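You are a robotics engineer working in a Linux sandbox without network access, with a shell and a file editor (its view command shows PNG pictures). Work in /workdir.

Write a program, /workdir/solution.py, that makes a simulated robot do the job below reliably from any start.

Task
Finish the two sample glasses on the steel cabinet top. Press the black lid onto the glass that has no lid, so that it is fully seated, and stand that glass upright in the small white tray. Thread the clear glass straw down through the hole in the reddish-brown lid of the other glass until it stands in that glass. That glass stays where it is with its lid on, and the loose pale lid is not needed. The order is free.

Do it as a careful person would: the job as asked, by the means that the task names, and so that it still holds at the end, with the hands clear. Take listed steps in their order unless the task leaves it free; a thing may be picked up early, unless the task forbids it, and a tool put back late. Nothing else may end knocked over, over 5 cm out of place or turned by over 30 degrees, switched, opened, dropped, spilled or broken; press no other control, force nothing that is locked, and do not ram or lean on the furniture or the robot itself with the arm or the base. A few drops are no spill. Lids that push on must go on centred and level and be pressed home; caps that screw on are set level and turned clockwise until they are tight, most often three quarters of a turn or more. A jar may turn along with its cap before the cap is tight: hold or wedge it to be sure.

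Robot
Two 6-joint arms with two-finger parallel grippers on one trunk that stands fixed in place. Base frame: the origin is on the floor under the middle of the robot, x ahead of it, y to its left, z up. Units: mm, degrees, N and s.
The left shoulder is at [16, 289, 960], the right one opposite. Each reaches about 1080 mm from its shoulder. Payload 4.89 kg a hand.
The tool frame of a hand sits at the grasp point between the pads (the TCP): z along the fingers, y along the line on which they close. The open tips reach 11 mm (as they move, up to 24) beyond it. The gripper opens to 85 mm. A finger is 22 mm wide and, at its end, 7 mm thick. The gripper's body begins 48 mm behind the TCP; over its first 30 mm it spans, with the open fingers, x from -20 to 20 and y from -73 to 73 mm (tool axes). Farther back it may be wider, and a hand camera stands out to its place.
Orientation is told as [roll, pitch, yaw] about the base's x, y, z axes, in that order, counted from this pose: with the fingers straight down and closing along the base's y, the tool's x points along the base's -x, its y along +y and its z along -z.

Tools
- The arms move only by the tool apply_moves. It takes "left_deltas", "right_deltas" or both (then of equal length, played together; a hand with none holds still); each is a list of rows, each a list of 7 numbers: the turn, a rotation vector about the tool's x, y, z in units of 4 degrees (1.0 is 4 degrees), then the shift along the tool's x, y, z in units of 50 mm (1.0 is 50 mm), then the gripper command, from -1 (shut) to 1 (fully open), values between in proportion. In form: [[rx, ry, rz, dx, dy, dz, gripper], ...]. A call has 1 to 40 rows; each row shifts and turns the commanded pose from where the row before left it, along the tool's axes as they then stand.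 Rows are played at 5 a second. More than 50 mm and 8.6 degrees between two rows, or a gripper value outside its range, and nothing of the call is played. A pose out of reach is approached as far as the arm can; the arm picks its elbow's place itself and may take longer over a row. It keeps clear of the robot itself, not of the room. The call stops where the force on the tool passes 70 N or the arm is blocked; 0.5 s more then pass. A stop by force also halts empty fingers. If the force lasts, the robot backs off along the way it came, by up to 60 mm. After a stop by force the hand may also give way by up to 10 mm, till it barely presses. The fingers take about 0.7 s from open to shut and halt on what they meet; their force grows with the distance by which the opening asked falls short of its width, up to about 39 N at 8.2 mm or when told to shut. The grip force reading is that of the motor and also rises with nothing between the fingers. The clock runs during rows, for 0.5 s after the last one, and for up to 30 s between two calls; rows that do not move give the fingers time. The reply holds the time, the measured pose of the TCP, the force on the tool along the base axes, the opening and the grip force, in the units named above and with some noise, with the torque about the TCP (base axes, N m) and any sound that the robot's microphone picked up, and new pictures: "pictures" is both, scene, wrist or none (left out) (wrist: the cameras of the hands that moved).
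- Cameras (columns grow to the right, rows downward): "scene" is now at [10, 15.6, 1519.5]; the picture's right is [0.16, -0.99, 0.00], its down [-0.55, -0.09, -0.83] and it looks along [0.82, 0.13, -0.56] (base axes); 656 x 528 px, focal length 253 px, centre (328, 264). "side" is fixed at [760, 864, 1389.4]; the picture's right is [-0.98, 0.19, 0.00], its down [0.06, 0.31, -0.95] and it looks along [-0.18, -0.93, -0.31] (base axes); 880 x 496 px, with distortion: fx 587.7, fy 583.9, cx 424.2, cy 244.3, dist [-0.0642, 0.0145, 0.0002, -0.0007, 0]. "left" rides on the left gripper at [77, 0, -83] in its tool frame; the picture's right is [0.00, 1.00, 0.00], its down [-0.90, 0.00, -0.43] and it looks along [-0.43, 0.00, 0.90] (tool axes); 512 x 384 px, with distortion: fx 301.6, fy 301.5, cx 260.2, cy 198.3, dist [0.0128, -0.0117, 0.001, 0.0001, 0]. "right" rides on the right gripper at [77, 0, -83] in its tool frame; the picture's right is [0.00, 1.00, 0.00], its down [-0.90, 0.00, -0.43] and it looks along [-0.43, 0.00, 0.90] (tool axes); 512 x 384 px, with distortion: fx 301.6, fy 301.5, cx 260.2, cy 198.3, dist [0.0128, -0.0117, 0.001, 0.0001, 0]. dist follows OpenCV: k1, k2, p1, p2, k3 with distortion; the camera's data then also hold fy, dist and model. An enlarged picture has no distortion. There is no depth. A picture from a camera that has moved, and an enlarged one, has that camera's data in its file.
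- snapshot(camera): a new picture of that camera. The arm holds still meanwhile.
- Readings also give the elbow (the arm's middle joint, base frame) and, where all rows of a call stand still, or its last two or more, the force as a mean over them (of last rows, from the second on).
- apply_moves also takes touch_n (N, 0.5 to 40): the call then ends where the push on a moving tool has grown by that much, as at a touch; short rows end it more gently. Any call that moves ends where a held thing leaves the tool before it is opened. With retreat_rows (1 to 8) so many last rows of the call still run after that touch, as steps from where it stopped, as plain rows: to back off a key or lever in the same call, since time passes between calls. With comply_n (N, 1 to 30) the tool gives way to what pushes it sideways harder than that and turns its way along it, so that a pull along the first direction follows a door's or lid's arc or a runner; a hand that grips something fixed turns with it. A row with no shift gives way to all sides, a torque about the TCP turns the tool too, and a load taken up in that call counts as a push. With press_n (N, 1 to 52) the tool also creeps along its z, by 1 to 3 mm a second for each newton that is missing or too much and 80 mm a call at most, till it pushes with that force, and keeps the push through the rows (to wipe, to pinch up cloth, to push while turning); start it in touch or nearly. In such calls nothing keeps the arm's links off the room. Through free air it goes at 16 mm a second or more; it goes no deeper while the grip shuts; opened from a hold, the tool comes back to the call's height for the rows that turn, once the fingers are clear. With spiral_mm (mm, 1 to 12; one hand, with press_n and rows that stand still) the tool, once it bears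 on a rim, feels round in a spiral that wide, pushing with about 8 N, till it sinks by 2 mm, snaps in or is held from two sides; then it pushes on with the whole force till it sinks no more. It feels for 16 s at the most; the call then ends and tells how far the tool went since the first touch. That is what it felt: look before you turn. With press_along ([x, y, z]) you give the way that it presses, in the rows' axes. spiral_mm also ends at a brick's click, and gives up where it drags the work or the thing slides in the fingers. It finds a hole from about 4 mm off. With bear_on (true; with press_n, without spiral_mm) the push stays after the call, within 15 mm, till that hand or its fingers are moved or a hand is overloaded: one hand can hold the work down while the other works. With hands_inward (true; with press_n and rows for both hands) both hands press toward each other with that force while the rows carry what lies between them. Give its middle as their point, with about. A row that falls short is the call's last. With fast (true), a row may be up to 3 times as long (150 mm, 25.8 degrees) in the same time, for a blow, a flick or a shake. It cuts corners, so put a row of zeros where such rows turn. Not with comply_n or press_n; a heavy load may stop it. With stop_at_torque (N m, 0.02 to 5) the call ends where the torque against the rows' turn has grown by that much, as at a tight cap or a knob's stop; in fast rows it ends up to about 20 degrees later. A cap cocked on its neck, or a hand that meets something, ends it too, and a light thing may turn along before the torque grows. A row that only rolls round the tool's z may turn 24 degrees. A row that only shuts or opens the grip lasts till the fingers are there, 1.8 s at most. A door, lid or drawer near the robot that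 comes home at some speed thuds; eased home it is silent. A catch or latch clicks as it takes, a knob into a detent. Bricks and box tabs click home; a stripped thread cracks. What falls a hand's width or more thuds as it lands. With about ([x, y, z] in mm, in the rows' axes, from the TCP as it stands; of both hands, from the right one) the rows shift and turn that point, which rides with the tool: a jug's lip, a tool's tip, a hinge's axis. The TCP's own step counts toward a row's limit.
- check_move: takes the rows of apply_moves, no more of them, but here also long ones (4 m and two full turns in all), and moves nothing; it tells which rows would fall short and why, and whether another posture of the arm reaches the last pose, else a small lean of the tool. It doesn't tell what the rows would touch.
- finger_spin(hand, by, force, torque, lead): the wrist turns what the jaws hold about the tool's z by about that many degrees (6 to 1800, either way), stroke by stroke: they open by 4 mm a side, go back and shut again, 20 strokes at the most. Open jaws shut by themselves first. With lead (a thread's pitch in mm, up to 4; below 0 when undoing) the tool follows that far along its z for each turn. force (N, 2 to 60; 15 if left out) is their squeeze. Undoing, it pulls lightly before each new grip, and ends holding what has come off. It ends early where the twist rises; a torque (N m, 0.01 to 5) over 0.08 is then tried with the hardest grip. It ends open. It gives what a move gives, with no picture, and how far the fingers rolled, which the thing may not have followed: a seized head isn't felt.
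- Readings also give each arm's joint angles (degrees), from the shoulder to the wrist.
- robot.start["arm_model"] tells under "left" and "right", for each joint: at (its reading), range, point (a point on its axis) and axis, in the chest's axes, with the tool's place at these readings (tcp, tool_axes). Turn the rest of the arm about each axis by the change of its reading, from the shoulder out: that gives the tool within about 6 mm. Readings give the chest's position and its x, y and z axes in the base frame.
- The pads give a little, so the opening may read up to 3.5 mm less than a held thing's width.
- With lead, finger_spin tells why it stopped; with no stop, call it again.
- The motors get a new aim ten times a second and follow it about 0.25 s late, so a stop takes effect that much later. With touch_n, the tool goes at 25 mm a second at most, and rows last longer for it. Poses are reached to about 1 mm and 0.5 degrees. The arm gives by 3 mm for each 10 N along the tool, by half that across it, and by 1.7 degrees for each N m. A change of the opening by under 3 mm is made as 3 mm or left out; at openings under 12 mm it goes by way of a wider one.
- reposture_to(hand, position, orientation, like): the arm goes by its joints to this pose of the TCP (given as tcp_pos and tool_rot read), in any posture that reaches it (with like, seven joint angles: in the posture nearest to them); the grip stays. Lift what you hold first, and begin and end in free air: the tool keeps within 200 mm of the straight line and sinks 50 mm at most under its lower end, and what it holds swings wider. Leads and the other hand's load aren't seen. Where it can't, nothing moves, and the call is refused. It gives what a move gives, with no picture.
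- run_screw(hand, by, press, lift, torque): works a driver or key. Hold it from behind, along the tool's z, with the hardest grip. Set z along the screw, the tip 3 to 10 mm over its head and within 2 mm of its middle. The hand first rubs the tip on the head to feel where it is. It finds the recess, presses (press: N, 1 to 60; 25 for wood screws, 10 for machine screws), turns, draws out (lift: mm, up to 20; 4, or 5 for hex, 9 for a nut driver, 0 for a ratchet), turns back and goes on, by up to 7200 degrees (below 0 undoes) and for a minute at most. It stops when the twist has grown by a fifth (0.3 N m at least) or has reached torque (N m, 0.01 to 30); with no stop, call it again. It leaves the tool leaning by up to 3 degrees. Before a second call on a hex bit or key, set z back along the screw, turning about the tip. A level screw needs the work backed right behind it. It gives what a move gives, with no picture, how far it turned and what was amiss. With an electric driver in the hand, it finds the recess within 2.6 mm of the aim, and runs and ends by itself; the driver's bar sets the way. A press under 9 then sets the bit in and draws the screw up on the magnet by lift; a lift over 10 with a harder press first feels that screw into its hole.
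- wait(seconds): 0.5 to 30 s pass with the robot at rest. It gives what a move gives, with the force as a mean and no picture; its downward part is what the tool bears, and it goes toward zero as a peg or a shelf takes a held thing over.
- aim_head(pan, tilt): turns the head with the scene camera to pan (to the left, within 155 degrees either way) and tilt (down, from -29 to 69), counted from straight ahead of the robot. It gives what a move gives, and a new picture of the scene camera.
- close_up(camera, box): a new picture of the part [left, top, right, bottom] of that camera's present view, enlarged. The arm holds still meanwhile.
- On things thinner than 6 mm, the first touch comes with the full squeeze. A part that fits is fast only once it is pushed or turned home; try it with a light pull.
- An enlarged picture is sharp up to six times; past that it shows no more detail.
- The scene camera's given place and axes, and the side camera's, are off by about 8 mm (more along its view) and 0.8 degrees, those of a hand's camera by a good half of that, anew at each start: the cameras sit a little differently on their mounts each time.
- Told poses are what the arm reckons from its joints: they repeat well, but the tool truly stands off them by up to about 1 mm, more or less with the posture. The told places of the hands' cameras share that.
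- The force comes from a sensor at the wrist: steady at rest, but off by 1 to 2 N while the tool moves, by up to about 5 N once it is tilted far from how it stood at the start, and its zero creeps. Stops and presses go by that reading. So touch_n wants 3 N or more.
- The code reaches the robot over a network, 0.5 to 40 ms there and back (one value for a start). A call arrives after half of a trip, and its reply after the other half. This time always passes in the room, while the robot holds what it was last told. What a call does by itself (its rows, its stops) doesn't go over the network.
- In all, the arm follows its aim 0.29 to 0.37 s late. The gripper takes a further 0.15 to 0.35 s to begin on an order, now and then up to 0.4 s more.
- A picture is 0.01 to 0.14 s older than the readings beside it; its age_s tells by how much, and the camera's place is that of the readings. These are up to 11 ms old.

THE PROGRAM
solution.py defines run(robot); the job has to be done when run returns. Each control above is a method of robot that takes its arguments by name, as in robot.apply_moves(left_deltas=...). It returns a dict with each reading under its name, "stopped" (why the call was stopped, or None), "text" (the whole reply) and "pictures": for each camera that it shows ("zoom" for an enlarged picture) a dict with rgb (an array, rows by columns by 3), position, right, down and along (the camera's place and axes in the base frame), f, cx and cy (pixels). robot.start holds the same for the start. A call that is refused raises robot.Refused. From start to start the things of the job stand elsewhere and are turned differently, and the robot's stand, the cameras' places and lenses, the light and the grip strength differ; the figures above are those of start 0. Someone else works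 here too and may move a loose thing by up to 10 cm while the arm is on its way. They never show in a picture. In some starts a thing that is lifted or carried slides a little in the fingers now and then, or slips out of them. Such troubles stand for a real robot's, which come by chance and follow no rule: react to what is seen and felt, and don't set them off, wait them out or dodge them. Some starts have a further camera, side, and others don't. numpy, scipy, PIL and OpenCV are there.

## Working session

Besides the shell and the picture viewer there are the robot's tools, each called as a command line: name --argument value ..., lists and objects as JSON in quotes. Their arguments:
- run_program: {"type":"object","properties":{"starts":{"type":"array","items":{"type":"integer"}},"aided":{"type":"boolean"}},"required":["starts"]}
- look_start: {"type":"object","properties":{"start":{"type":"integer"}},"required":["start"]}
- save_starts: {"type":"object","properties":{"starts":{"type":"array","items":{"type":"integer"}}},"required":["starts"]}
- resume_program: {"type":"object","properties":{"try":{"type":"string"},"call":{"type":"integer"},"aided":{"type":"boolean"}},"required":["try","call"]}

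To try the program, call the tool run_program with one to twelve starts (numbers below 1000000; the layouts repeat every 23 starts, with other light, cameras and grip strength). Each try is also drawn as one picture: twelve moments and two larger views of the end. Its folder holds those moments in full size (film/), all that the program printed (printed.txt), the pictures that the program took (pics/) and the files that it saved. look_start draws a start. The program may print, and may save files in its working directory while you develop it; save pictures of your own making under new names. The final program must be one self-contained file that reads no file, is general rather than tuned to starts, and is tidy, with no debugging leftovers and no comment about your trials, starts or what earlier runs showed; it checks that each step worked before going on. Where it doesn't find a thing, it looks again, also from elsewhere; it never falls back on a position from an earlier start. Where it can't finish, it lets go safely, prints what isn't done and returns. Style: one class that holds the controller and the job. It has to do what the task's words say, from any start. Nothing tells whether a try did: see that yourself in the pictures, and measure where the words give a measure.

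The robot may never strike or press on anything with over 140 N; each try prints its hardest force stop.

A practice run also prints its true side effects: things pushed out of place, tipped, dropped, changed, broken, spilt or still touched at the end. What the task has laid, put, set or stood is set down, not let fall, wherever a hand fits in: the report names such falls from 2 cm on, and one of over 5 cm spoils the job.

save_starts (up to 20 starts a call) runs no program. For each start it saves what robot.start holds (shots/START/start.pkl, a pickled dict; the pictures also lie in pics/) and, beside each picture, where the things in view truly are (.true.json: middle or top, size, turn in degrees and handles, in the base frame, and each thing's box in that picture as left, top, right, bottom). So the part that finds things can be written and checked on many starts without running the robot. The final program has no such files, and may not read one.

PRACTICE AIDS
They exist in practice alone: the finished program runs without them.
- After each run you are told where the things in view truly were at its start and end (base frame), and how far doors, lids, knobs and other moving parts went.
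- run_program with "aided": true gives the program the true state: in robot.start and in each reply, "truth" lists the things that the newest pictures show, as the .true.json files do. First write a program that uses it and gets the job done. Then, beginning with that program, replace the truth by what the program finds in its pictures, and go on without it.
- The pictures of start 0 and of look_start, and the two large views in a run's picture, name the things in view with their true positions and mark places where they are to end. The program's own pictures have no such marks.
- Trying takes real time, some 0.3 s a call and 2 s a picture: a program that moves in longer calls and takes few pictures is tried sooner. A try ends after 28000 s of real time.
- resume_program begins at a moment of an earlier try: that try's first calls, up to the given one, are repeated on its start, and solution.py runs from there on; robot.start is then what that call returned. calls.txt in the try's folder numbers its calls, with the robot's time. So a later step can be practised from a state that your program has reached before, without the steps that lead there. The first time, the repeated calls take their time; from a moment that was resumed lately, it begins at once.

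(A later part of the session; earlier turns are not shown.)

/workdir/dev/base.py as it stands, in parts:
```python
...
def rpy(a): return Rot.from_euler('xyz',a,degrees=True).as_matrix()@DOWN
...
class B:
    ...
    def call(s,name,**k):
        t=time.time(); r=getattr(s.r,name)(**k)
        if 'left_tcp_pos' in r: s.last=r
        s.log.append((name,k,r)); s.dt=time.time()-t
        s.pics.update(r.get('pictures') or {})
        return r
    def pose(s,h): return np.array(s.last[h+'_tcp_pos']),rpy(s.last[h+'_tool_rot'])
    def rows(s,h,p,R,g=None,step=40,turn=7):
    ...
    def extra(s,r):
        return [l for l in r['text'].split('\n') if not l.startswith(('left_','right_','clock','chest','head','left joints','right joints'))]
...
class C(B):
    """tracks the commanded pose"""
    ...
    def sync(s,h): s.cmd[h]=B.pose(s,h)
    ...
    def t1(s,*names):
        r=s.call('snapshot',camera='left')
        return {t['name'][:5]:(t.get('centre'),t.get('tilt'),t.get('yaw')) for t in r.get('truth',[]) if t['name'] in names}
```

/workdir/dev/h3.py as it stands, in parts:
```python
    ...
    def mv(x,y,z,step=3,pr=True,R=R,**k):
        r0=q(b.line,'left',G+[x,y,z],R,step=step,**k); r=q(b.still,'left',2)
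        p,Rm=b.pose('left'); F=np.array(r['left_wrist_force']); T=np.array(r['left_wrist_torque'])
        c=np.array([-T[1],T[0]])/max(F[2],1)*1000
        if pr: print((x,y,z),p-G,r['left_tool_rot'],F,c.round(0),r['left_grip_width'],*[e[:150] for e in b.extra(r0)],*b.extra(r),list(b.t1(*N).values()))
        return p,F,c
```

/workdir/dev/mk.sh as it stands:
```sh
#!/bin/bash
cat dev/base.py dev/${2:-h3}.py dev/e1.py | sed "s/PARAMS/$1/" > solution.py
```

resume_program --try "runs/073_start8" --call 18 --aided true

```text
start 8: the program ran to its end; ended at 156 s after 113 calls; force stops 0; side effects: glass is still touched; picture: runs/077_start8/film.png
truly, at the start (base frame, mm): drinking glass middle [447.0, 127.0, 985.0], turned 84.0 degrees; white weighing tray top [595.0, 222.0, 913.0], turned 132.0 degrees; glass straw middle [682.0, -226.0, 915.0], turned -3.0 degrees; dark-lidded drinking glass middle [600.0, 50.0, 985.0], turned 148.0 degrees; dark bamboo lid middle [600.0, 50.0, 1058.0], turned 148.0 degrees; black plastic lid middle [460.0, -35.0, 927.0], turned -45.0 degrees
truly, at the end (base frame, mm): drinking glass middle [449.0, 128.0, 985.0], turned 59.0 degrees; white weighing tray top [595.0, 222.0, 913.0], turned 132.0 degrees; glass straw middle [682.0, -226.0, 915.0], turned -3.0 degrees; dark-lidded drinking glass middle [600.0, 50.0, 985.0], turned 148.0 degrees; black plastic lid middle [448.0, 128.0, 1074.0], turned -96.0 degrees; dark bamboo lid middle [600.0, 50.0, 1058.0], turned 148.0 degrees; weighing tray middle [595.0, 222.0, 917.0], turned 132.0 degrees; top supply cabinet drawer middle [618.0, 89.0, 779.0], slid to 0.0 (shut 0.0, open 475.0); second supply cabinet drawer middle [618.0, 89.0,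 635.0], slid to 0.0 (shut 0.0, open 475.0)
truly, parts that move: top supply cabinet drawer slides from 0 (shut) to 475 (open) mm: 0 at the start, 0 to 0 on the way, 0 at the end; second supply cabinet drawer slides from 0 (shut) to 475 (open) mm: 0 at the start, 0 to 0 on the way, 0 at the end
0 [([448.0, 127.0, 985.0], 0, 59.0), ([447.0, 127.0, 1075.0], 1, -95.0)]
(np.float64(23.648412140530688), np.float64(-4.092994408938381), np.float64(1093.325)) [  25.5   -4.5 1115.6] [-0.4, -0.9, 0.0] [ 2.7 -0.7 49. ] [-5.  1.] 0.0 [([447.0, 127.0, 985.0], 0, 59.0), ([447.0, 127.0, 1075.0], 0, -95.0)]
probe [np.float64(1117.0), np.float64(1114.9), np.float64(1113.1), np.float64(1115.5)] -9.0 {'drink': ([449.0, 128.0, 985.0], 0, 59.0), 'black': ([447.0, 128.0, 1074.0], 5, -95.0)}
(np.float64(23.720920743614908), np.float64(-3.649372422093963), np.float64(1111.125)) [  25.8   -3.9 1115.6] [-0.1, -0.3, 0.0] [ 3.4 -0.5  9.1] [26. 10.] 0.0 [([448.0, 127.0, 985.0], 0, 59.0), ([448.0, 127.0, 1075.0], 0, -95.0)]
(np.float64(23.720920743614908), np.float64(-3.649372422093963), np.float64(1105.125)) [  25.7   -4.  1115.5] [-0.2, -0.4, 0.0] [ 3.7  0.4 23.5] [5. 4.] 0.0 [([448.0, 127.0, 985.0], 0, 59.0), ([448.0, 127.0, 1075.0], 0, -95.0)]
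(np.float64(23.720920743614908), np.float64(-3.649372422093963), np.float64(1099.125)) [  25.8   -4.1 1115.5] [-0.2, -0.3, 0.0] [ 2.5  1.5 34.8] [-2.  4.] 0.0 [([448.0, 127.0, 985.0], 0, 59.0), ([448.0, 127.0, 1075.0], 0, -95.0)]
(np.float64(23.720920743614908), np.float64(-3.649372422093963), np.float64(1093.125)) [  25.6   -4.2 1115.4] [-0.1, -0.7, -0.1] [ 1.5  2.2 51.4] [-5.  2.] 0.0 [([448.0, 127.0, 985.0], 0, 59.0), ([448.0, 127.0, 1075.0], 0, -95.0)]
probe [np.float64(1117.1), np.float64(1115.0), np.float64(1113.0), np.float64(1115.4)] -6.0 {'drink': ([449.0, 127.0, 985.0], 0, 59.0), 'black': ([447.0, 128.0, 1074.0], 5, -95.0)}
(np.float64(23.88659121421473), np.float64(-2.3303991428507986), np.float64(1111.125)) [  25.7   -2.3 1115.7] [0.1, -0.5, 0.0] [ 2.9 -0.9  8.6] [29.  5.] 0.0 [([448.0, 127.0, 985.0], 0, 59.0), ([448.0, 127.0, 1075.0], 1, -95.0)]
(np.float64(23.88659121421473), np.float64(-2.3303991428507986), np.float64(1105.125)) [  25.6   -2.3 1115.7] [0.1, -0.6, 0.0] [ 3.4  0.6 21. ] [9. 2.] 0.0 [([448.0, 127.0, 985.0], 0, 59.0), ([448.0, 127.0, 1075.0], 1, -95.0)]
(np.float64(23.88659121421473), np.float64(-2.3303991428507986), np.float64(1099.125)) [  25.7   -2.4 1115.6] [0.1, -0.5, -0.1] [ 1.1  2.5 36.7] [-1.  2.] 0.0 [([448.0, 127.0, 985.0], 0, 59.0), ([448.0, 127.0, 1075.0], 0, -95.0)]
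(np.float64(23.88659121421473), np.float64(-2.3303991428507986), np.float64(1093.125)) [  25.7   -2.5 1115.5] [0.0, -0.6, -0.1] [ 0.9  3.3 49.7] [-2.  1.] 0.0 [([448.0, 127.0, 985.0], 0, 59.0), ([448.0, 127.0, 1075.0], 0, -95.0)]
```

```bash
cd /workdir; d=$(ls -d runs/*|tail -1); cat $d/printed.txt | cut -c1-200; cat $d/calls.txt | head -22
```

```text
left grip 1 85.1 0.0 [-0.3, -0.6, -1.2]
{'drink': ([448.0, 128.0, 985.0], 0, 59.0), 'black': ([449.0, 128.0, 1075.0], 2, -91.0)}
left grip -1 0.0 16.4 [-0.6, -0.4, -1.4]
probe [np.float64(1114.6), np.float64(1115.5), np.float64(1116.9), np.float64(1115.1)] 170.0 {'drink': ([449.0, 128.0, 985.0], 0, 59.0), 'black': ([450.0, 127.0, 1074.0], 5, -95.0)}
(np.float64(-23.645082115672082), np.float64(4.1121881940305345), np.float64(1111.525)) [ -25.1    4.1 1116.8] [0.1, 0.1, 0.0] [-4.8  0.3 11.3] [-19.   6.] 0.0 [([449.0, 127.0, 985.0], 0, 59.0), ([450
(np.float64(-23.645082115672082), np.float64(4.1121881940305345), np.float64(1105.525)) [ -25.9    4.  1115.7] [0.0, 0.0, 0.0] [-7.7  1.4 24.1] [-15.   3.] 0.0 [([450.0, 127.0, 985.0], 0, 59.0), ([450
(np.float64(-23.645082115672082), np.float64(4.1121881940305345), np.float64(1099.525)) [ -25.     4.  1110.7] [-0.1, -0.9, 0.0] [-6.7  1.8 27.4] [8. 1.] 0.0 [([450.0, 127.0, 985.0], 0, 58.0), ([448.0
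(np.float64(-23.645082115672082), np.float64(4.1121881940305345), np.float64(1093.525)) [ -24.9    4.3 1109.9] [-0.2, -1.2, 0.3] [-9.7  3.6 38.6] [6. 2.] 0.0 [([450.0, 127.0, 985.0], 0, 58.0), ([448.0
probe [np.float64(1118.0), np.float64(1114.8), np.float64(1112.8), np.float64(1115.7)] -10.0 {'drink': ([449.0, 128.0, 985.0], 0, 59.0), 'black': ([447.0, 128.0, 1074.0], 6, -95.0)}
(np.float64(23.648412140530688), np.float64(-4.092994408938381), np.float64(1111.325)) [  25.3   -4.5 1115.9] [-0.1, -0.9, 0.0] [ 3.4 -0.2 10.5] [28.  1.] 0.0 [([448.0, 127.0, 985.0], 0, 59.0), ([447.
(np.float64(23.648412140530688), np.float64(-4.092994408938381), np.float64(1105.325)) [  25.4   -4.4 1115.7] [-0.3, -1.0, 0.0] [ 2.5 -1.1 25.5] [4. 1.] 0.0 [([448.0, 127.0, 985.0], 0, 59.0), ([447.0,
(np.float64(23.648412140530688), np.float64(-4.092994408938381), np.float64(1099.325)) [  25.5   -4.5 1115.6] [-0.3, -0.9, 0.0] [ 2.7 -1.1 35.8] [-1.  2.] 0.0 [([448.0, 127.0, 985.0], 0, 59.0), ([447.
(np.float64(23.648412140530688), np.float64(-4.092994408938381), np.float64(1093.325)) [  25.5   -4.5 1115.6] [-0.4, -0.9, 0.0] [ 2.7 -0.7 49. ] [-5.  1.] 0.0 [([447.0, 127.0, 985.0], 0, 59.0), ([447.
probe [np.float64(1117.0), np.float64(1114.9), np.float64(1113.1), np.float64(1115.5)] -9.0 {'drink': ([449.0, 128.0, 985.0], 0, 59.0), 'black': ([447.0, 128.0, 1074.0], 5, -95.0)}
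(np.float64(23.720920743614908), np.float64(-3.649372422093963), np.float64(1111.125)) [  25.8   -3.9 1115.6] [-0.1, -0.3, 0.0] [ 3.4 -0.5  9.1] [26. 10.] 0.0 [([448.0, 127.0, 985.0], 0, 59.0), ([448.
(np.float64(23.720920743614908), np.float64(-3.649372422093963), np.float64(1105.125)) [  25.7   -4.  1115.5] [-0.2, -0.4, 0.0] [ 3.7  0.4 23.5] [5. 4.] 0.0 [([448.0, 127.0, 985.0], 0, 59.0), ([448.0,
(np.float64(23.720920743614908), np.float64(-3.649372422093963), np.float64(1099.125)) [  25.8   -4.1 1115.5] [-0.2, -0.3, 0.0] [ 2.5  1.5 34.8] [-2.  4.] 0.0 [([448.0, 127.0, 985.0], 0, 59.0), ([448.
(np.float64(23.720920743614908), np.float64(-3.649372422093963), np.float64(1093.125)) [  25.6   -4.2 1115.4] [-0.1, -0.7, -0.1] [ 1.5  2.2 51.4] [-5.  2.] 0.0 [([448.0, 127.0, 985.0], 0, 59.0), ([448
probe [np.float64(1117.1), np.float64(1115.0), np.float64(1113.0), np.float64(1115.4)] -6.0 {'drink': ([449.0, 127.0, 985.0], 0, 59.0), 'black': ([447.0, 128.0, 1074.0], 5, -95.0)}
(np.float64(23.88659121421473), np.float64(-2.3303991428507986), np.float64(1111.125)) [  25.7   -2.3 1115.7] [0.1, -0.5, 0.0] [ 2.9 -0.9  8.6] [29.  5.] 0.0 [([448.0, 127.0, 985.0], 0, 59.0), ([448.0
(np.float64(23.88659121421473), np.float64(-2.3303991428507986), np.float64(1105.125)) [  25.6   -2.3 1115.7] [0.1, -0.6, 0.0] [ 3.4  0.6 21. ] [9. 2.] 0.0 [([448.0, 127.0, 985.0], 0, 59.0), ([448.0, 
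(np.float64(23.88659121421473), np.float64(-2.3303991428507986), np.float64(1099.125)) [  25.7   -2.4 1115.6] [0.1, -0.5, -0.1] [ 1.1  2.5 36.7] [-1.  2.] 0.0 [([448.0, 127.0, 985.0], 0, 59.0), ([448.
(np.float64(23.88659121421473), np.float64(-2.3303991428507986), np.float64(1093.125)) [  25.7   -2.5 1115.5] [0.0, -0.6, -0.1] [ 0.9  3.3 49.7] [-2.  1.] 0.0 [([448.0, 127.0, 985.0], 0, 59.0), ([448.
1 1.9 s apply_moves
2 3.9 s apply_moves
3 5.9 s apply_moves
4 7.5 s apply_moves
5 9.8 s apply_moves
6 11.6 s apply_moves
7 13.2 s apply_moves
8 16.5 s apply_moves
9 17.9 s apply_moves
10 19.7 s apply_moves
11 22.0 s apply_moves
12 23.4 s apply_moves
13 24.4 s apply_moves
14 24.5 s snapshot
15 26.7 s apply_moves
16 27.7 s apply_moves
17 27.8 s snapshot
18 32.4 s apply_moves
19 33.4 s apply_moves
20 35.1 s apply_moves
21 35.1 s snapshot
22 37.6 s apply_moves
```

resume_program --try "runs/073_start8" --call 29 --aided true

```text
start 8: the program ran to its end; ended at 175 s after 113 calls; force stops 1, the hardest at 70 N; side effects: glass is still touched; picture: runs/078_start8/film.png
truly, at the start (base frame, mm): drinking glass middle [447.0, 127.0, 985.0], turned 84.0 degrees; white weighing tray top [595.0, 222.0, 913.0], turned 132.0 degrees; glass straw middle [682.0, -226.0, 915.0], turned -3.0 degrees; dark-lidded drinking glass middle [600.0, 50.0, 985.0], turned 148.0 degrees; dark bamboo lid middle [600.0, 50.0, 1058.0], turned 148.0 degrees; black plastic lid middle [460.0, -35.0, 927.0], turned -45.0 degrees
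truly, at the end (base frame, mm): drinking glass middle [448.0, 126.0, 985.0], turned 98.0 degrees; white weighing tray top [595.0, 222.0, 913.0], turned 132.0 degrees; glass straw middle [682.0, -226.0, 915.0], turned -3.0 degrees; dark-lidded drinking glass middle [600.0, 50.0, 985.0], turned 148.0 degrees; black plastic lid middle [449.0, 125.0, 1075.0], turned -41.0 degrees; dark bamboo lid middle [600.0, 50.0, 1058.0], turned 148.0 degrees; weighing tray middle [595.0, 222.0, 917.0], turned 132.0 degrees; top supply cabinet drawer middle [618.0, 89.0, 779.0], slid to 0.0 (shut 0.0, open 475.0); second supply cabinet drawer middle [618.0, 89.0, 635.0], slid to 0.0 (shut 0.0, open 475.0)
truly, parts that move: top supply cabinet drawer slides from 0 (shut) to 475 (open) mm: 0 at the start, 0 to 0 on the way, 0 at the end; second supply cabinet drawer slides from 0 (shut) to 475 (open) mm: 0 at the start, 0 to 0 on the way, 0 at the end
 126.0, 985.0], 0, 99.0), ([447.0, 126.0, 1075.0], 0, -44.0)]
probe [np.float64(1115.4), np.float64(1115.6), np.float64(1115.9), np.float64(1115.6)] 180.0 {'drink': ([447.0, 126.0, 985.0], 0, 99.0), 'black': ([447.0, 126.0, 1075.0], 1, -44.0)}
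(np.float64(-24.0), np.float64(2.9391523179536475e-15), np.float64(1111.625)) [ -24.2   -0.4 1115.6] [-0.1, 0.1, 0.1] [-1.   0.6 10. ] [-10.   3.] 0.0 [([447.0, 126.0, 985.0], 0, 99.0), ([447.0, 126.0, 1075.0], 0, -44.0)]
(np.float64(-24.0), np.float64(2.9391523179536475e-15), np.float64(1105.625)) [ -24.3   -0.2 1115.5] [-0.3, 0.0, 0.1] [-1.9 -0.7 23.8] [-7. -2.] 0.0 [([447.0, 126.0, 985.0], 0, 99.0), ([447.0, 126.0, 1075.0], 0, -44.0)]
(np.float64(-24.0), np.float64(2.9391523179536475e-15), np.float64(1099.625)) [ -24.2   -0.2 1115.5] [-0.4, -0.2, 0.1] [-3.   0.6 38.6] [-8. -1.] 0.0 [([447.0, 126.0, 985.0], 0, 99.0), ([447.0, 126.0, 1075.0], 0, -44.0)]
(np.float64(-24.0), np.float64(2.9391523179536475e-15), np.float64(1093.625)) [ -24.2   -0.2 1115.4] [-0.4, -0.3, 0.0] [-4.3  0.5 51.4] [-7. -0.] 0.0 [([447.0, 126.0, 985.0], 0, 99.0), ([447.0, 126.0, 1075.0], 0, -44.0)]
probe [np.float64(1115.4), np.float64(1115.7), np.float64(1115.8), np.float64(1115.5)] 153.0 {'drink': ([447.0, 126.0, 985.0], 0, 99.0), 'black': ([447.0, 126.0, 1075.0], 0, -44.0)}
(np.float64(-21.46625258399554), np.float64(10.733126292003874), np.float64(1111.6000000000001)) [ -21.5   10.4 1115.9] [-0.1, -0.4, 0.1] [-0.8  0.7  9.6] [-10.  -2.] 0.0 [([447.0, 126.0, 985.0], 0, 99.0), ([447.0, 126.0, 1075.0], 0, -44.0)]
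(np.float64(-21.46625258399554), np.float64(10.733126292003874), np.float64(1105.6000000000001)) [ -21.4   10.4 1115.7] [-0.1, -0.4, 0.1] [-2.2  2.  23.9] [-10.   2.] 0.0 [([447.0, 126.0, 985.0], 0, 99.0), ([447.0, 126.0, 1075.0], 0, -44.0)]
(np.float64(-21.46625258399554), np.float64(10.733126292003874), np.float64(1099.6000000000001)) [ -21.5   10.3 1115.7] [-0.2, -0.6, 0.0] [-4.4  3.2 38.8] [-9.  3.] 0.0 [([447.0, 126.0, 985.0], 0, 98.0), ([447.0, 126.0, 1076.0], 0, -44.0)]
(np.float64(-21.46625258399554), np.float64(10.733126292003874), np.float64(1093.6000000000001)) [ -20.9   10.7 1112.5] [-0.1, -0.5, 0.1] [ 0.4 -0.3  0.2] [10. 10.] 0.0 stops so far: 1, the hardest at 70 N stopped in row 1 (left hand): the force on the tool passed its limit at 70 N (the readings are from after the stop); the commanded pose is now the mea stops so far: 1, the hardest at 70 N [([448.0, 126.0, 985.0], 0, 98.0), ([449.0, 125.0, 1075.0], 14, -41.0)]
```

```bash
cd /workdir; d=$(ls -d runs/*|tail -1); cat $d/printed.txt | sed 's/np.float64//g; s/\([0-9]\.[0-9]\)[0-9]*/\1/g' | cut -c1-200
```

```text
left grip 1 85.1 0.1 [0.1, -0.8, -1.0]
{'drink': ([447.0, 126.0, 985.0], 0, 99.0), 'black': ([448.0, 126.0, 1075.0], 1, -43.0)}
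left grip -1 0.0 18.1 [0.5, -0.5, -1.3]
probe [(1114.9), (1115.3), (1115.7), (1115.6)] -159.0 {'drink': ([447.0, 126.0, 985.0], 0, 99.0), 'black': ([447.0, 126.0, 1075.0], 1, -44.0)}
((-22.4), (-8.4), (1111.3)) [ -22.6   -8.7 1115.9] [-0.1, 0.1, 0.1] [-1.   0.5  9.4] [-10.  -5.] 0.0 [([447.0, 126.0, 985.0], 0, 99.0), ([447.0, 126.0, 1075.0], 1, -44.0)]
((-22.4), (-8.4), (1105.3)) [ -22.6   -8.9 1115.8] [-0.2, 0.1, 0.1] [-2.1  1.6 23.6] [-9. -1.] 0.0 [([447.0, 126.0, 985.0], 0, 99.0), ([447.0, 126.0, 1075.0], 0, -44.0)]
((-22.4), (-8.4), (1099.3)) [ -22.7   -9.  1115.7] [-0.4, 0.0, 0.1] [-2.3 -0.8 36.5] [-10.  -2.] 0.0 [([447.0, 126.0, 985.0], 0, 99.0), ([447.0, 126.0, 1075.0], 1, -44.0)]
((-22.4), (-8.4), (1093.3)) [ -22.6   -9.1 1115.6] [-0.4, -0.1, 0.1] [-3.  -0.5 49.8] [-9. -0.] 0.0 [([447.0, 126.0, 985.0], 0, 99.0), ([447.0, 126.0, 1075.0], 1, -44.0)]
probe [(1115.2), (1115.6), (1116.0), (1115.5)] 173.0 {'drink': ([447.0, 126.0, 985.0], 0, 99.0), 'black': ([447.0, 126.0, 1075.0], 1, -44.0)}
((-23.8), (2.9), (1111.5)) [ -23.4    2.9 1115.6] [-0.2, 0.1, 0.1] [-0.4 -1.5  9.4] [-18.  -9.] 0.0 [([447.0, 126.0, 985.0], 0, 99.0), ([447.0, 126.0, 1075.0], 1, -44.0)]
((-23.8), (2.9), (1105.5)) [ -23.4    2.5 1115.5] [-0.2, 0.1, 0.1] [-1.3  1.1 23.9] [-12.  -0.] 0.0 [([447.0, 126.0, 985.0], 0, 99.0), ([447.0, 126.0, 1075.0], 1, -44.0)]
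((-23.8), (2.9), (1099.5)) [ -23.4    2.6 1115.4] [-0.4, -0.1, 0.0] [-2.1 -1.  37.4] [-9. -2.] 0.0 [([447.0, 126.0, 985.0], 0, 99.0), ([447.0, 126.0, 1075.0], 0, -44.0)]
((-23.8), (2.9), (1093.5)) [ -23.5    2.6 1115.4] [-0.4, -0.2, 0.0] [-4.3  0.5 52.3] [-8. -1.] 0.0 [([447.0, 126.0, 985.0], 0, 99.0), ([447.0, 126.0, 1075.0], 0, -44.0)]
probe [(1115.4), (1115.6), (1115.9), (1115.6)] 180.0 {'drink': ([447.0, 126.0, 985.0], 0, 99.0), 'black': ([447.0, 126.0, 1075.0], 1, -44.0)}
((-24.0), (2.9e-15), (1111.6)) [ -24.2   -0.4 1115.6] [-0.1, 0.1, 0.1] [-1.   0.6 10. ] [-10.   3.] 0.0 [([447.0, 126.0, 985.0], 0, 99.0), ([447.0, 126.0, 1075.0], 0, -44.0)]
((-24.0), (2.9e-15), (1105.6)) [ -24.3   -0.2 1115.5] [-0.3, 0.0, 0.1] [-1.9 -0.7 23.8] [-7. -2.] 0.0 [([447.0, 126.0, 985.0], 0, 99.0), ([447.0, 126.0, 1075.0], 0, -44.0)]
((-24.0), (2.9e-15), (1099.6)) [ -24.2   -0.2 1115.5] [-0.4, -0.2, 0.1] [-3.   0.6 38.6] [-8. -1.] 0.0 [([447.0, 126.0, 985.0], 0, 99.0), ([447.0, 126.0, 1075.0], 0, -44.0)]
((-24.0), (2.9e-15), (1093.6)) [ -24.2   -0.2 1115.4] [-0.4, -0.3, 0.0] [-4.3  0.5 51.4] [-7. -0.] 0.0 [([447.0, 126.0, 985.0], 0, 99.0), ([447.0, 126.0, 1075.0], 0, -44.0)]
probe [(1115.4), (1115.7), (1115.8), (1115.5)] 153.0 {'drink': ([447.0, 126.0, 985.0], 0, 99.0), 'black': ([447.0, 126.0, 1075.0], 0, -44.0)}
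((-21.4), (10.7), (1111.6)) [ -21.5   10.4 1115.9] [-0.1, -0.4, 0.1] [-0.8  0.7  9.6] [-10.  -2.] 0.0 [([447.0, 126.0, 985.0], 0, 99.0), ([447.0, 126.0, 1075.0], 0, -44.0)]
((-21.4), (10.7), (1105.6)) [ -21.4   10.4 1115.7] [-0.1, -0.4, 0.1] [-2.2  2.  23.9] [-10.   2.] 0.0 [([447.0, 126.0, 985.0], 0, 99.0), ([447.0, 126.0, 1075.0], 0, -44.0)]
((-21.4), (10.7), (1099.6)) [ -21.5   10.3 1115.7] [-0.2, -0.6, 0.0] [-4.4  3.2 38.8] [-9.  3.] 0.0 [([447.0, 126.0, 985.0], 0, 98.0), ([447.0, 126.0, 1076.0], 0, -44.0)]
((-21.4), (10.7), (1093.6)) [ -20.9   10.7 1112.5] [-0.1, -0.5, 0.1] [ 0.4 -0.3  0.2] [10. 10.] 0.0 stops so far: 1, the hardest at 70 N stopped in row 1 (left hand): the force on the tool passed its 
```

```bash
cd /workdir; cat > dev/e1.py <<'EOF'
    def tw(a,P,W,**k):
        n=int(round(abs(a)/W)); rows=[[0,0,np.sign(a)*W/4,0,0,0,-1]]*n
        for i in range(0,n,40):
            r=b.call('apply_moves',left_deltas=rows[i:i+40],press_n=P,**k)
        p,Rm=b.pose('left'); t=list(b.t1(*N).values())
        print(a,P,p-G,r['left_tool_rot'],r['left_wrist_force'],r['left_wrist_torque'],(r['stopped'] or '')[:40],[e[:20] for e in b.extra(r)],t[1][0][2],t[1][1],'rel',t[1][2]-t[0][2],t[0][1],np.array(t[1][0][:2])-t[0][0][:2])
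    for P in (12,12,16,16,20,20,25,25,30,30,35,40):
        tw(30,P,2); tw(-30,P,2)
EOF
dev/mk.sh ""
```

```text
(no output)
```

resume_program --try "runs/073_start8" --call 29 --aided true

```text
start 8: the program ran to its end; ended at 144 s after 48 calls; force stops 0; side effects: glass is still touched; black lid is still touched; picture: runs/079_start8/film.png
truly, at the start (base frame, mm): drinking glass middle [447.0, 127.0, 985.0], turned 84.0 degrees; white weighing tray top [595.0, 222.0, 913.0], turned 132.0 degrees; glass straw middle [682.0, -226.0, 915.0], turned -3.0 degrees; dark-lidded drinking glass middle [600.0, 50.0, 985.0], turned 148.0 degrees; dark bamboo lid middle [600.0, 50.0, 1058.0], turned 148.0 degrees; black plastic lid middle [460.0, -35.0, 927.0], turned -45.0 degrees
truly, at the end (base frame, mm): drinking glass middle [448.0, 128.0, 985.0], turned 103.0 degrees; white weighing tray top [595.0, 222.0, 913.0], turned 132.0 degrees; glass straw middle [682.0, -226.0, 915.0], turned -3.0 degrees; dark-lidded drinking glass middle [600.0, 50.0, 985.0], turned 148.0 degrees; black plastic lid middle [449.0, 128.0, 1073.0], turned -42.0 degrees; dark bamboo lid middle [600.0, 50.0, 1058.0], turned 148.0 degrees; weighing tray middle [595.0, 222.0, 917.0], turned 132.0 degrees; top supply cabinet drawer middle [618.0, 89.0, 779.0], slid to 0.0 (shut 0.0, open 475.0); second supply cabinet drawer middle [618.0, 89.0, 635.0], slid to 0.0 (shut 0.0, open 475.0)
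truly, parts that move: top supply cabinet drawer slides from 0 (shut) to 475 (open) mm: 0 at the start, 0 to 0 on the way, 0 at the end; second supply cabinet drawer slides from 0 (shut) to 475 (open) mm: 0 at the start, 0 to 0 on the way, 0 at the end
 -2.3] [-0.3, -1.3, 11.2] [-0.07, -0.05, -1.22]  [] 1074.0 2 rel -144.0 0 [0. 0.]
30 16 [   1.6   -1.4 1064.5] [-0.4, -0.2, -28.0] [3.8, -3.7, 14.7] [-0.17, 0.22, 1.06]  [] 1074.0 2 rel -146.0 0 [0. 0.]
-30 16 [  -0.5   -0.4 1061.1] [-0.4, -0.2, -2.4] [-1.5, 1.6, 12.8] [-0.15, -0.07, -1.06]  [] 1074.0 2 rel -143.0 0 [1. 0.]
30 16 [   1.5   -0.5 1060.3] [-0.3, -0.3, -27.7] [3.2, -0.5, 15.9] [-0.06, 0.25, 1.15]  [] 1074.0 3 rel -146.0 0 [ 1. -1.]
-30 16 [   0.3   -0.1 1060.2] [-0.1, -0.2, -2.4] [1.6, 5.5, 16.8] [-0.15, 0.17, -1.33]  [] 1074.0 3 rel -144.0 0 [0. 0.]
30 20 [   1.7   -0.6 1059.5] [-0.1, -0.2, -27.8] [3.2, 0.6, 19.8] [-0.15, -0.01, 1.14]  [] 1074.0 3 rel -147.0 0 [ 1. -1.]
-30 20 [   0.9   -0.1 1059.6] [-0.1, -0.2, -2.5] [1.6, 2.6, 18.9] [-0.25, -0.01, -1.31]  [] 1074.0 3 rel -145.0 0 [1. 0.]
30 20 [   1.3   -0.9 1059.5] [-0.2, -0.3, -27.2] [2.5, -0.9, 21.0] [0.08, 0.3, 1.44]  [] 1074.0 3 rel -146.0 0 [0. 0.]
-30 20 [   0.8   -0.1 1059.4] [-0.2, -0.2, -2.5] [2.1, 1.7, 17.9] [0.1, -0.03, -1.34]  [] 1074.0 3 rel -145.0 0 [1. 0.]
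30 25 [   1.3   -0.9 1059.1] [-0.1, -0.3, -27.1] [2.7, -2.0, 25.0] [0.02, 0.08, 1.49]  [] 1074.0 3 rel -147.0 0 [1. 0.]
-30 25 [   1.2    0.1 1059. ] [-0.2, -0.4, -2.5] [1.7, 3.2, 22.4] [0.17, -0.08, -1.39]  [] 1074.0 3 rel -145.0 0 [0. 0.]
30 25 [   1.6   -0.9 1058.7] [-0.1, -0.3, -26.9] [2.2, -3.3, 24.4] [0.04, 0.11, 1.49]  [] 1074.0 3 rel -147.0 0 [1. 0.]
-30 25 [   0.7   -0.2 1058.6] [-0.2, -0.3, -2.7] [0.6, 2.6, 24.4] [-0.07, -0.03, -1.39]  [] 1074.0 3 rel -145.0 0 [1. 0.]
30 30 [   2.3   -0.5 1058. ] [-0.1, -0.3, -27.7] [2.8, 1.4, 30.1] [0.0, 0.17, 1.28]  [] 1074.0 3 rel -147.0 0 [ 1. -1.]
-30 30 [   0.8   -0.2 1057.4] [-0.1, -0.3, -2.7] [0.4, 3.3, 30.1] [0.16, 0.28, -1.35]  [] 1074.0 3 rel -145.0 0 [1. 0.]
30 30 [   1.4   -0.4 1057.1] [0.0, -0.4, -27.5] [2.4, -1.1, 27.9] [-0.04, -0.22, 1.22]  [] 1074.0 3 rel -147.0 0 [ 1. -1.]
-30 30 [   0.9   -0.1 1056.4] [0.0, -0.5, -2.5] [-0.2, 3.2, 29.6] [0.13, 0.0, -1.38]  [] 1074.0 3 rel -145.0 0 [1. 0.]
30 35 [   1.8   -0.3 1055.6] [0.0, -0.5, -27.5] [1.1, 0.8, 33.4] [-0.08, 0.06, 1.38]  [] 1074.0 4 rel -147.0 0 [ 1. -1.]
-30 35 [   0.8   -0.6 1055.1] [-0.2, -0.6, -2.8] [-0.9, 3.7, 32.5] [0.16, 0.06, -1.45]  [] 1074.0 4 rel -145.0 0 [1. 0.]
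30 40 [   1.6   -0.1 1054.1] [0.2, -0.6, -27.3] [0.8, 1.5, 39.1] [0.27, 0.2, 1.37]  [] 1073.0 4 rel -146.0 0 [1. 0.]
-30 40 [   0.5    0.  1052.9] [-0.4, -0.6, -2.5] [-1.9, 4.3, 37.3] [-0.09, 0.07, -1.31]  [] 1073.0 4 rel -145.0 0 [1. 0.]
```

```bash
cd /workdir; cat > dev/e1.py <<'EOF'
    b.cmd['left']=(G+[0,0,1074],rpy([0,0,-45]))
    def st(z,yaw):
        mv(-0.8,-1.5,z,1,R=rpy([0,0,yaw]),turn=1,pr=False); r=b.last; t=list(b.t1(*N).values())
        print(z,yaw,b.pose('left')[0]-G,r['left_tool_rot'],r['left_wrist_force'],r['left_wrist_torque'],t[0][0][2],t[1][0][2],t[1][1],'rel',t[1][2]-t[0][2],b.extra(r))
    for yaw in (-43,-41,-39,-37,-35,-33,-31,-28,-25,-22,-19,-21,-23,-25,-27): st(1076,yaw)
    for z in (1078,1080,1082,1084,1086,1088,1090,1092): st(z,-23)
EOF
dev/mk.sh ""
```

```text
(no output)
```

resume_program --try "runs/071_start8" --call 98 --aided true

```text
start 8: the program ran to its end; ended at 194 s after 69 calls; force stops 0; side effects: glass is still touched; black lid is still touched; picture: runs/080_start8/film.png
truly, at the start (base frame, mm): drinking glass middle [447.0, 127.0, 985.0], turned 84.0 degrees; white weighing tray top [595.0, 222.0, 913.0], turned 132.0 degrees; glass straw middle [682.0, -226.0, 915.0], turned -3.0 degrees; dark-lidded drinking glass middle [600.0, 50.0, 985.0], turned 148.0 degrees; dark bamboo lid middle [600.0, 50.0, 1058.0], turned 148.0 degrees; black plastic lid middle [460.0, -35.0, 927.0], turned -45.0 degrees
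truly, at the end (base frame, mm): drinking glass middle [445.0, 124.0, 986.0], turned 71.0 degrees; white weighing tray top [595.0, 222.0, 913.0], turned 132.0 degrees; glass straw middle [682.0, -226.0, 915.0], turned -3.0 degrees; dark-lidded drinking glass middle [600.0, 50.0, 985.0], turned 148.0 degrees; black plastic lid middle [446.0, 126.0, 1090.0], turned -74.0 degrees; dark bamboo lid middle [600.0, 50.0, 1058.0], turned 148.0 degrees; weighing tray middle [595.0, 222.0, 917.0], turned 132.0 degrees; top supply cabinet drawer middle [618.0, 89.0, 779.0], slid to 0.0 (shut 0.0, open 475.0); second supply cabinet drawer middle [618.0, 89.0, 635.0], slid to 0.0 (shut 0.0, open 475.0)
truly, parts that move: top supply cabinet drawer slides from 0 (shut) to 475 (open) mm: 0 at the start, 0 to 0 on the way, 0 at the end; second supply cabinet drawer slides from 0 (shut) to 475 (open) mm: 0 at the start, 0 to 0 on the way, 0 at the end
 -1.8   -3.2 1076.9] [-0.4, -0.1, -39.8] [-2.2, -3.4, -2.5] [-0.09, 0.04, -0.42] 985.0 1073.0 0 rel -156.0 []
1076 -37 [  -1.6   -2.9 1077. ] [-0.5, 0.1, -37.8] [-0.9, -3.6, -2.2] [-0.07, 0.07, -0.4] 986.0 1073.0 0 rel -155.0 []
1076 -35 [  -1.2   -2.5 1077.3] [-0.6, 0.1, -35.8] [-1.1, -2.8, -2.2] [-0.17, -0.03, -0.36] 986.0 1073.0 1 rel -154.0 []
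1076 -33 [  -1.6   -2.4 1077.2] [-0.3, -0.2, -33.7] [-0.2, -3.5, -0.7] [0.0, 0.03, -0.38] 985.0 1073.0 0 rel -153.0 []
1076 -31 [  -0.9   -2.4 1077.2] [-0.4, 0.1, -31.9] [-1.3, -2.1, -0.5] [-0.06, 0.13, -0.44] 986.0 1073.0 0 rel -152.0 []
1076 -28 [  -1.3   -2.4 1077.1] [-0.1, 0.2, -28.9] [-0.8, -2.3, -0.8] [-0.09, -0.11, -0.52] 985.0 1073.0 0 rel -150.0 []
1076 -25 [  -1.2   -2.4 1077.1] [-0.3, 0.0, -26.3] [-0.4, -0.4, -3.7] [-0.11, -0.03, -0.63] 985.0 1073.0 0 rel -148.0 []
1076 -22 [  -1.2   -2.5 1077.2] [-0.3, 0.0, -23.6] [-0.3, -1.4, -3.3] [0.0, -0.03, -0.74] 985.0 1073.0 0 rel -146.0 []
1076 -19 [  -1.    -2.1 1077.2] [-0.3, -0.2, -20.3] [-1.2, -3.3, -1.1] [-0.03, 0.13, -0.69] 985.0 1073.0 0 rel -144.0 []
1076 -21 [  -1.    -2.3 1077.3] [-0.2, -0.2, -21.0] [0.7, -4.4, -3.3] [0.02, 0.04, -0.02] 985.0 1073.0 0 rel -143.0 []
1076 -23 [  -0.6   -2.7 1077.3] [-0.2, -0.1, -22.2] [-0.1, -3.8, -1.2] [-0.07, 0.04, 0.26] 985.0 1073.0 0 rel -144.0 []
1076 -25 [  -0.3   -2.5 1077.3] [-0.4, -0.2, -24.1] [-0.4, -4.0, -1.8] [-0.12, -0.03, 0.43] 985.0 1073.0 0 rel -145.0 []
1076 -27 [  -0.1   -2.3 1077.3] [-0.4, -0.1, -26.0] [-0.6, -4.4, -2.0] [-0.07, -0.09, 0.51] 985.0 1073.0 0 rel -146.0 []
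1078 -23 [  -0.8   -2.4 1078.1] [-0.1, 0.2, -23.8] [0.8, -2.0, -5.5] [-0.08, 0.07, -0.35] 986.0 1074.0 0 rel -146.0 []
1080 -23 [  -0.9   -2.2 1079.3] [-0.1, 0.2, -23.5] [1.0, -3.1, -8.0] [-0.1, 0.03, -0.2] 987.0 1075.0 0 rel -145.0 []
1082 -23 [  -0.7   -2.5 1080.2] [-0.1, 0.2, -23.4] [0.8, -2.6, -10.1] [-0.01, 0.04, -0.11] 988.0 1076.0 0 rel -145.0 []
1084 -23 [  -0.7   -2.7 1081.9] [-0.1, 0.2, -23.3] [0.4, -2.7, -13.6] [0.01, 0.0, -0.06] 989.0 1078.0 0 rel -145.0 []
1086 -23 [  -0.4   -2.8 1083.3] [-0.1, 0.2, -23.3] [0.7, -2.6, -15.6] [-0.01, 0.04, -0.03] 990.0 1079.0 0 rel -145.0 []
1088 -23 [  -0.8   -2.1 1084.6] [-0.2, 0.2, -23.3] [1.1, -3.4, -17.0] [-0.08, 0.05, -0.04] 990.0 1081.0 0 rel -145.0 []
1090 -23 [  -0.6   -1.9 1091.7] [0.0, 0.0, -23.2] [0.4, -0.2, -1.2] [0.03, 0.06, -0.01] 986.0 1088.0 0 rel -145.0 []
1092 -23 [  -0.5   -2.2 1093.6] [0.1, 0.0, -23.2] [-0.1, -0.6, -0.8] [0.08, 0.0, -0.02] 986.0 1090.0 0 rel -145.0 []
```

```bash
cd /workdir; d=$(ls -d runs/*|tail -1); cat $d/printed.txt | head -5| cut -c1-200
```

```text
1076 -43 [  -1.7   -3.2 1076.8] [-0.5, -0.1, -42.9] [-0.9, -6.2, -2.5] [-0.08, -0.01, 0.13] 985.0 1073.0 0 rel -158.0 []
1076 -41 [  -1.8   -3.5 1076.8] [-0.4, 0.0, -41.6] [-1.9, -4.9, -2.5] [-0.09, 0.06, -0.27] 985.0 1073.0 0 rel -158.0 []
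1076 -39 [  -1.8   -3.2 1076.9] [-0.4, -0.1, -39.8] [-2.2, -3.4, -2.5] [-0.09, 0.04, -0.42] 985.0 1073.0 0 rel -156.0 []
1076 -37 [  -1.6   -2.9 1077. ] [-0.5, 0.1, -37.8] [-0.9, -3.6, -2.2] [-0.07, 0.07, -0.4] 986.0 1073.0 0 rel -155.0 []
1076 -35 [  -1.2   -2.5 1077.3] [-0.6, 0.1, -35.8] [-1.1, -2.8, -2.2] [-0.17, -0.03, -0.36] 986.0 1073.0 1 rel -154.0 []
```

```bash
cd /workdir; cat > dev/e1.py <<'EOF'
    b.cmd['left']=(G+[0,0.3,1082],rpy([0,0,-45]))
    def st(z,yaw):
        mv(0,0.3,z,1,R=rpy([0,0,yaw]),turn=1,pr=False); r=b.last; t=list(b.t1(*N).values())
        print(z,yaw,b.pose('left')[0]-G,r['left_tool_rot'],r['left_wrist_force'],r['left_wrist_torque'],t[0][0][2],t[1][0][2],t[1][1],'rel',t[1][2]-t[0][2],b.extra(r))
    for z in (1081,1080,1079,1078,1076,1074,1072,1069,1066,1063,1060): st(z,-45)
EOF
dev/mk.sh ""
```

```text
(no output)
```

resume_program --try "runs/070_start8" --call 62 --aided true

```text
start 8: the program ran to its end; ended at 97 s after 33 calls; force stops 0; side effects: glass is still touched; black lid is still touched; picture: runs/081_start8/film.png
truly, at the start (base frame, mm): drinking glass middle [447.0, 127.0, 985.0], turned 84.0 degrees; white weighing tray top [595.0, 222.0, 913.0], turned 132.0 degrees; glass straw middle [682.0, -226.0, 915.0], turned -3.0 degrees; dark-lidded drinking glass middle [600.0, 50.0, 985.0], turned 148.0 degrees; dark bamboo lid middle [600.0, 50.0, 1058.0], turned 148.0 degrees; black plastic lid middle [460.0, -35.0, 927.0], turned -45.0 degrees
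truly, at the end (base frame, mm): drinking glass middle [447.0, 127.0, 985.0], turned 76.0 degrees; white weighing tray top [595.0, 222.0, 913.0], turned 132.0 degrees; glass straw middle [682.0, -226.0, 915.0], turned -3.0 degrees; dark-lidded drinking glass middle [600.0, 50.0, 985.0], turned 148.0 degrees; black plastic lid middle [448.0, 126.0, 1074.0], turned -88.0 degrees; dark bamboo lid middle [600.0, 50.0, 1058.0], turned 148.0 degrees; weighing tray middle [595.0, 222.0, 917.0], turned 132.0 degrees; top supply cabinet drawer middle [618.0, 89.0, 779.0], slid to 0.0 (shut 0.0, open 475.0); second supply cabinet drawer middle [618.0, 89.0, 635.0], slid to 0.0 (shut 0.0, open 475.0)
truly, parts that move: top supply cabinet drawer slides from 0 (shut) to 475 (open) mm: 0 at the start, 0 to 0 on the way, 0 at the end; second supply cabinet drawer slides from 0 (shut) to 475 (open) mm: 0 at the start, 0 to 0 on the way, 0 at the end
1081 -45 [   0.4   -0.9 1085. ] [-0.2, -0.2, -44.3] [2.0, -3.7, 7.8] [0.11, 0.12, 0.47] 985.0 1075.0 1 rel -164.0 []
1080 -45 [   0.8   -0.9 1084.9] [-0.3, -0.2, -44.5] [0.1, -3.6, 9.9] [0.01, 0.19, 0.31] 985.0 1075.0 2 rel -164.0 []
1079 -45 [   0.6   -0.9 1084.8] [-0.3, -0.3, -44.6] [2.0, -3.1, 12.4] [0.02, 0.23, 0.25] 985.0 1075.0 2 rel -165.0 []
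1078 -45 [   0.6   -0.9 1084.7] [-0.3, -0.3, -44.7] [1.8, -3.1, 14.4] [0.02, 0.21, 0.21] 985.0 1075.0 2 rel -165.0 []
1076 -45 [   0.9   -1.1 1084.5] [-0.3, -0.4, -44.7] [1.6, -2.5, 19.2] [-0.04, 0.25, 0.16] 985.0 1074.0 2 rel -166.0 []
1074 -45 [   0.6   -1.1 1083.9] [-0.2, -0.5, -44.8] [1.0, -2.2, 23.2] [0.01, 0.17, 0.14] 985.0 1074.0 3 rel -165.0 []
1072 -45 [   0.7   -1.3 1083.4] [-0.1, -0.6, -44.8] [1.4, -2.5, 24.0] [-0.01, 0.08, 0.35] 985.0 1074.0 3 rel -165.0 []
1069 -45 [   0.6   -1.1 1080.6] [-0.1, -0.6, -44.9] [0.2, -2.7, 25.6] [0.09, 0.0, 0.24] 985.0 1074.0 3 rel -165.0 []
1066 -45 [   0.5   -1.3 1077.3] [-0.1, -0.6, -44.9] [0.1, -1.7, 25.8] [0.03, 0.15, -0.07] 985.0 1074.0 3 rel -165.0 []
1063 -45 [   0.5   -1.4 1074.6] [-0.1, -0.7, -45.0] [0.9, -1.6, 25.0] [-0.01, 0.15, 0.18] 985.0 1074.0 4 rel -165.0 []
1060 -45 [   0.4   -1.6 1071.5] [-0.1, -0.6, -45.1] [-0.2, -1.2, 25.3] [-0.04, 0.02, -0.09] 985.0 1074.0 4 rel -164.0 []
```

```bash
cd /workdir; cat > dev/h4.py <<'EOF'
import io,contextlib
def run(robot):
    b=C(robot); b.g={'left':-1,'right':-1}
    R=rpy([0,0,0]); RR=rpy([0,-70,45]); ax=RR[:,2]
    N=('black plastic lid','drinking glass')
    def q(f,*a,**k):
        with contextlib.redirect_stdout(io.StringIO()): return f(*a,**k)
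    def tru():
        t=b.t1(*N); return t.get('drink'),t.get('black')
    def L(p,R=R,**k): return q(b.line,'left',p,R,**k)
    def FT():
        r=q(b.still,'left',2); return np.array(r['left_wrist_force']),np.array(r['left_wrist_torque'])
    G0=np.array([447.5,127.7,0.]); SP=np.array([470,270.,0])
    b.cmd['left']=(np.array([447,128,1200.]),R); b.cmd['right']=(G0+[0,-0.7,1020]-5*ax,RR)
    def reset():
        b.sync('left'); p,Rk=b.pose('left')
        for a in (-5,5,0): L(p+[0,0,5],Rk@Rot.from_rotvec([np.radians(a),0,0]).as_matrix(),step=2,turn=3)
        L(p+[0,0,40],Rk,step=5); L(G0+[0,0,1180]); q(b.grip,'right',0.9); q(b.grip,'right',-1)
        L([560,260,1180]); L([595,222,1000]); L([595,222,915],step=8,touch_n=4); q(b.grip,'left',1)
        l=tru()[1][0]; L([l[0],l[1]+1,942]); q(b.grip,'left',-1); L([595,222,1180]); L(G0+[0,0,1180])
    def centre(dx,dy):
        g,l=tru(); tgt=np.array([g[0][0],g[0][1]+1,0.])
        L(tgt+[0,0,1100]); acc=np.zeros(2)
        offs=[(0,0),(.5,.5),(.25,.75),(.75,.25)]
        for o in offs:
            L(tgt+[o[0],o[1],1100]); g,l=tru(); acc+=np.array(l[0][:2])-b.pose('left')[0][:2]
        return acc/4,g
EOF
cat > dev/e1.py <<'EOF'
    def twist(c,z,y0,y1,W):
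        n=int(abs(y1-y0)/15+.5); out=[]
        for y in np.linspace(y0,y1,n+1)[1:]:
            r=L(c+[0,0,z],rpy([0,0,y]),turn=W); g,l=tru()
            out.append('%d:%.1f/%.0f/%.1f/%d,%d'%(l[2]-g[2],r['left_tcp_pos'][2]-z0,r['left_wrist_force'][2],r['left_wrist_torque'][2],l[0][2]-1075,l[1]))
            if l[0][2]<=1073 and l[1]<=1: print('   ',*out); return True
        print('   ',*out)
    first=True
    for F0,W in PARAMS:
        if not first: reset()
        first=False
        g,l=tru(); c=np.array([g[0][0]-0.3,g[0][1]+0.7,0.])
        L(c+[0,0,1095],rpy([0,0,60])); L(c+[0,0,1075],rpy([0,0,60]),step=0.5,touch_n=3); z0=b.pose('left')[0][2]
        print('trial',F0,W,z0,tru())
        z=z0-F0/2.2
        for y0,y1 in ((60,-60),(-60,60),(60,-60)):
            if twist(c,z,y0,y1,W): print('  SUCCESS'); break
EOF
dev/mk.sh "((3,2),(4.5,2),(6,2),(3,5),(4.5,5),(6,5))" h4
```

```text
(no output)
```

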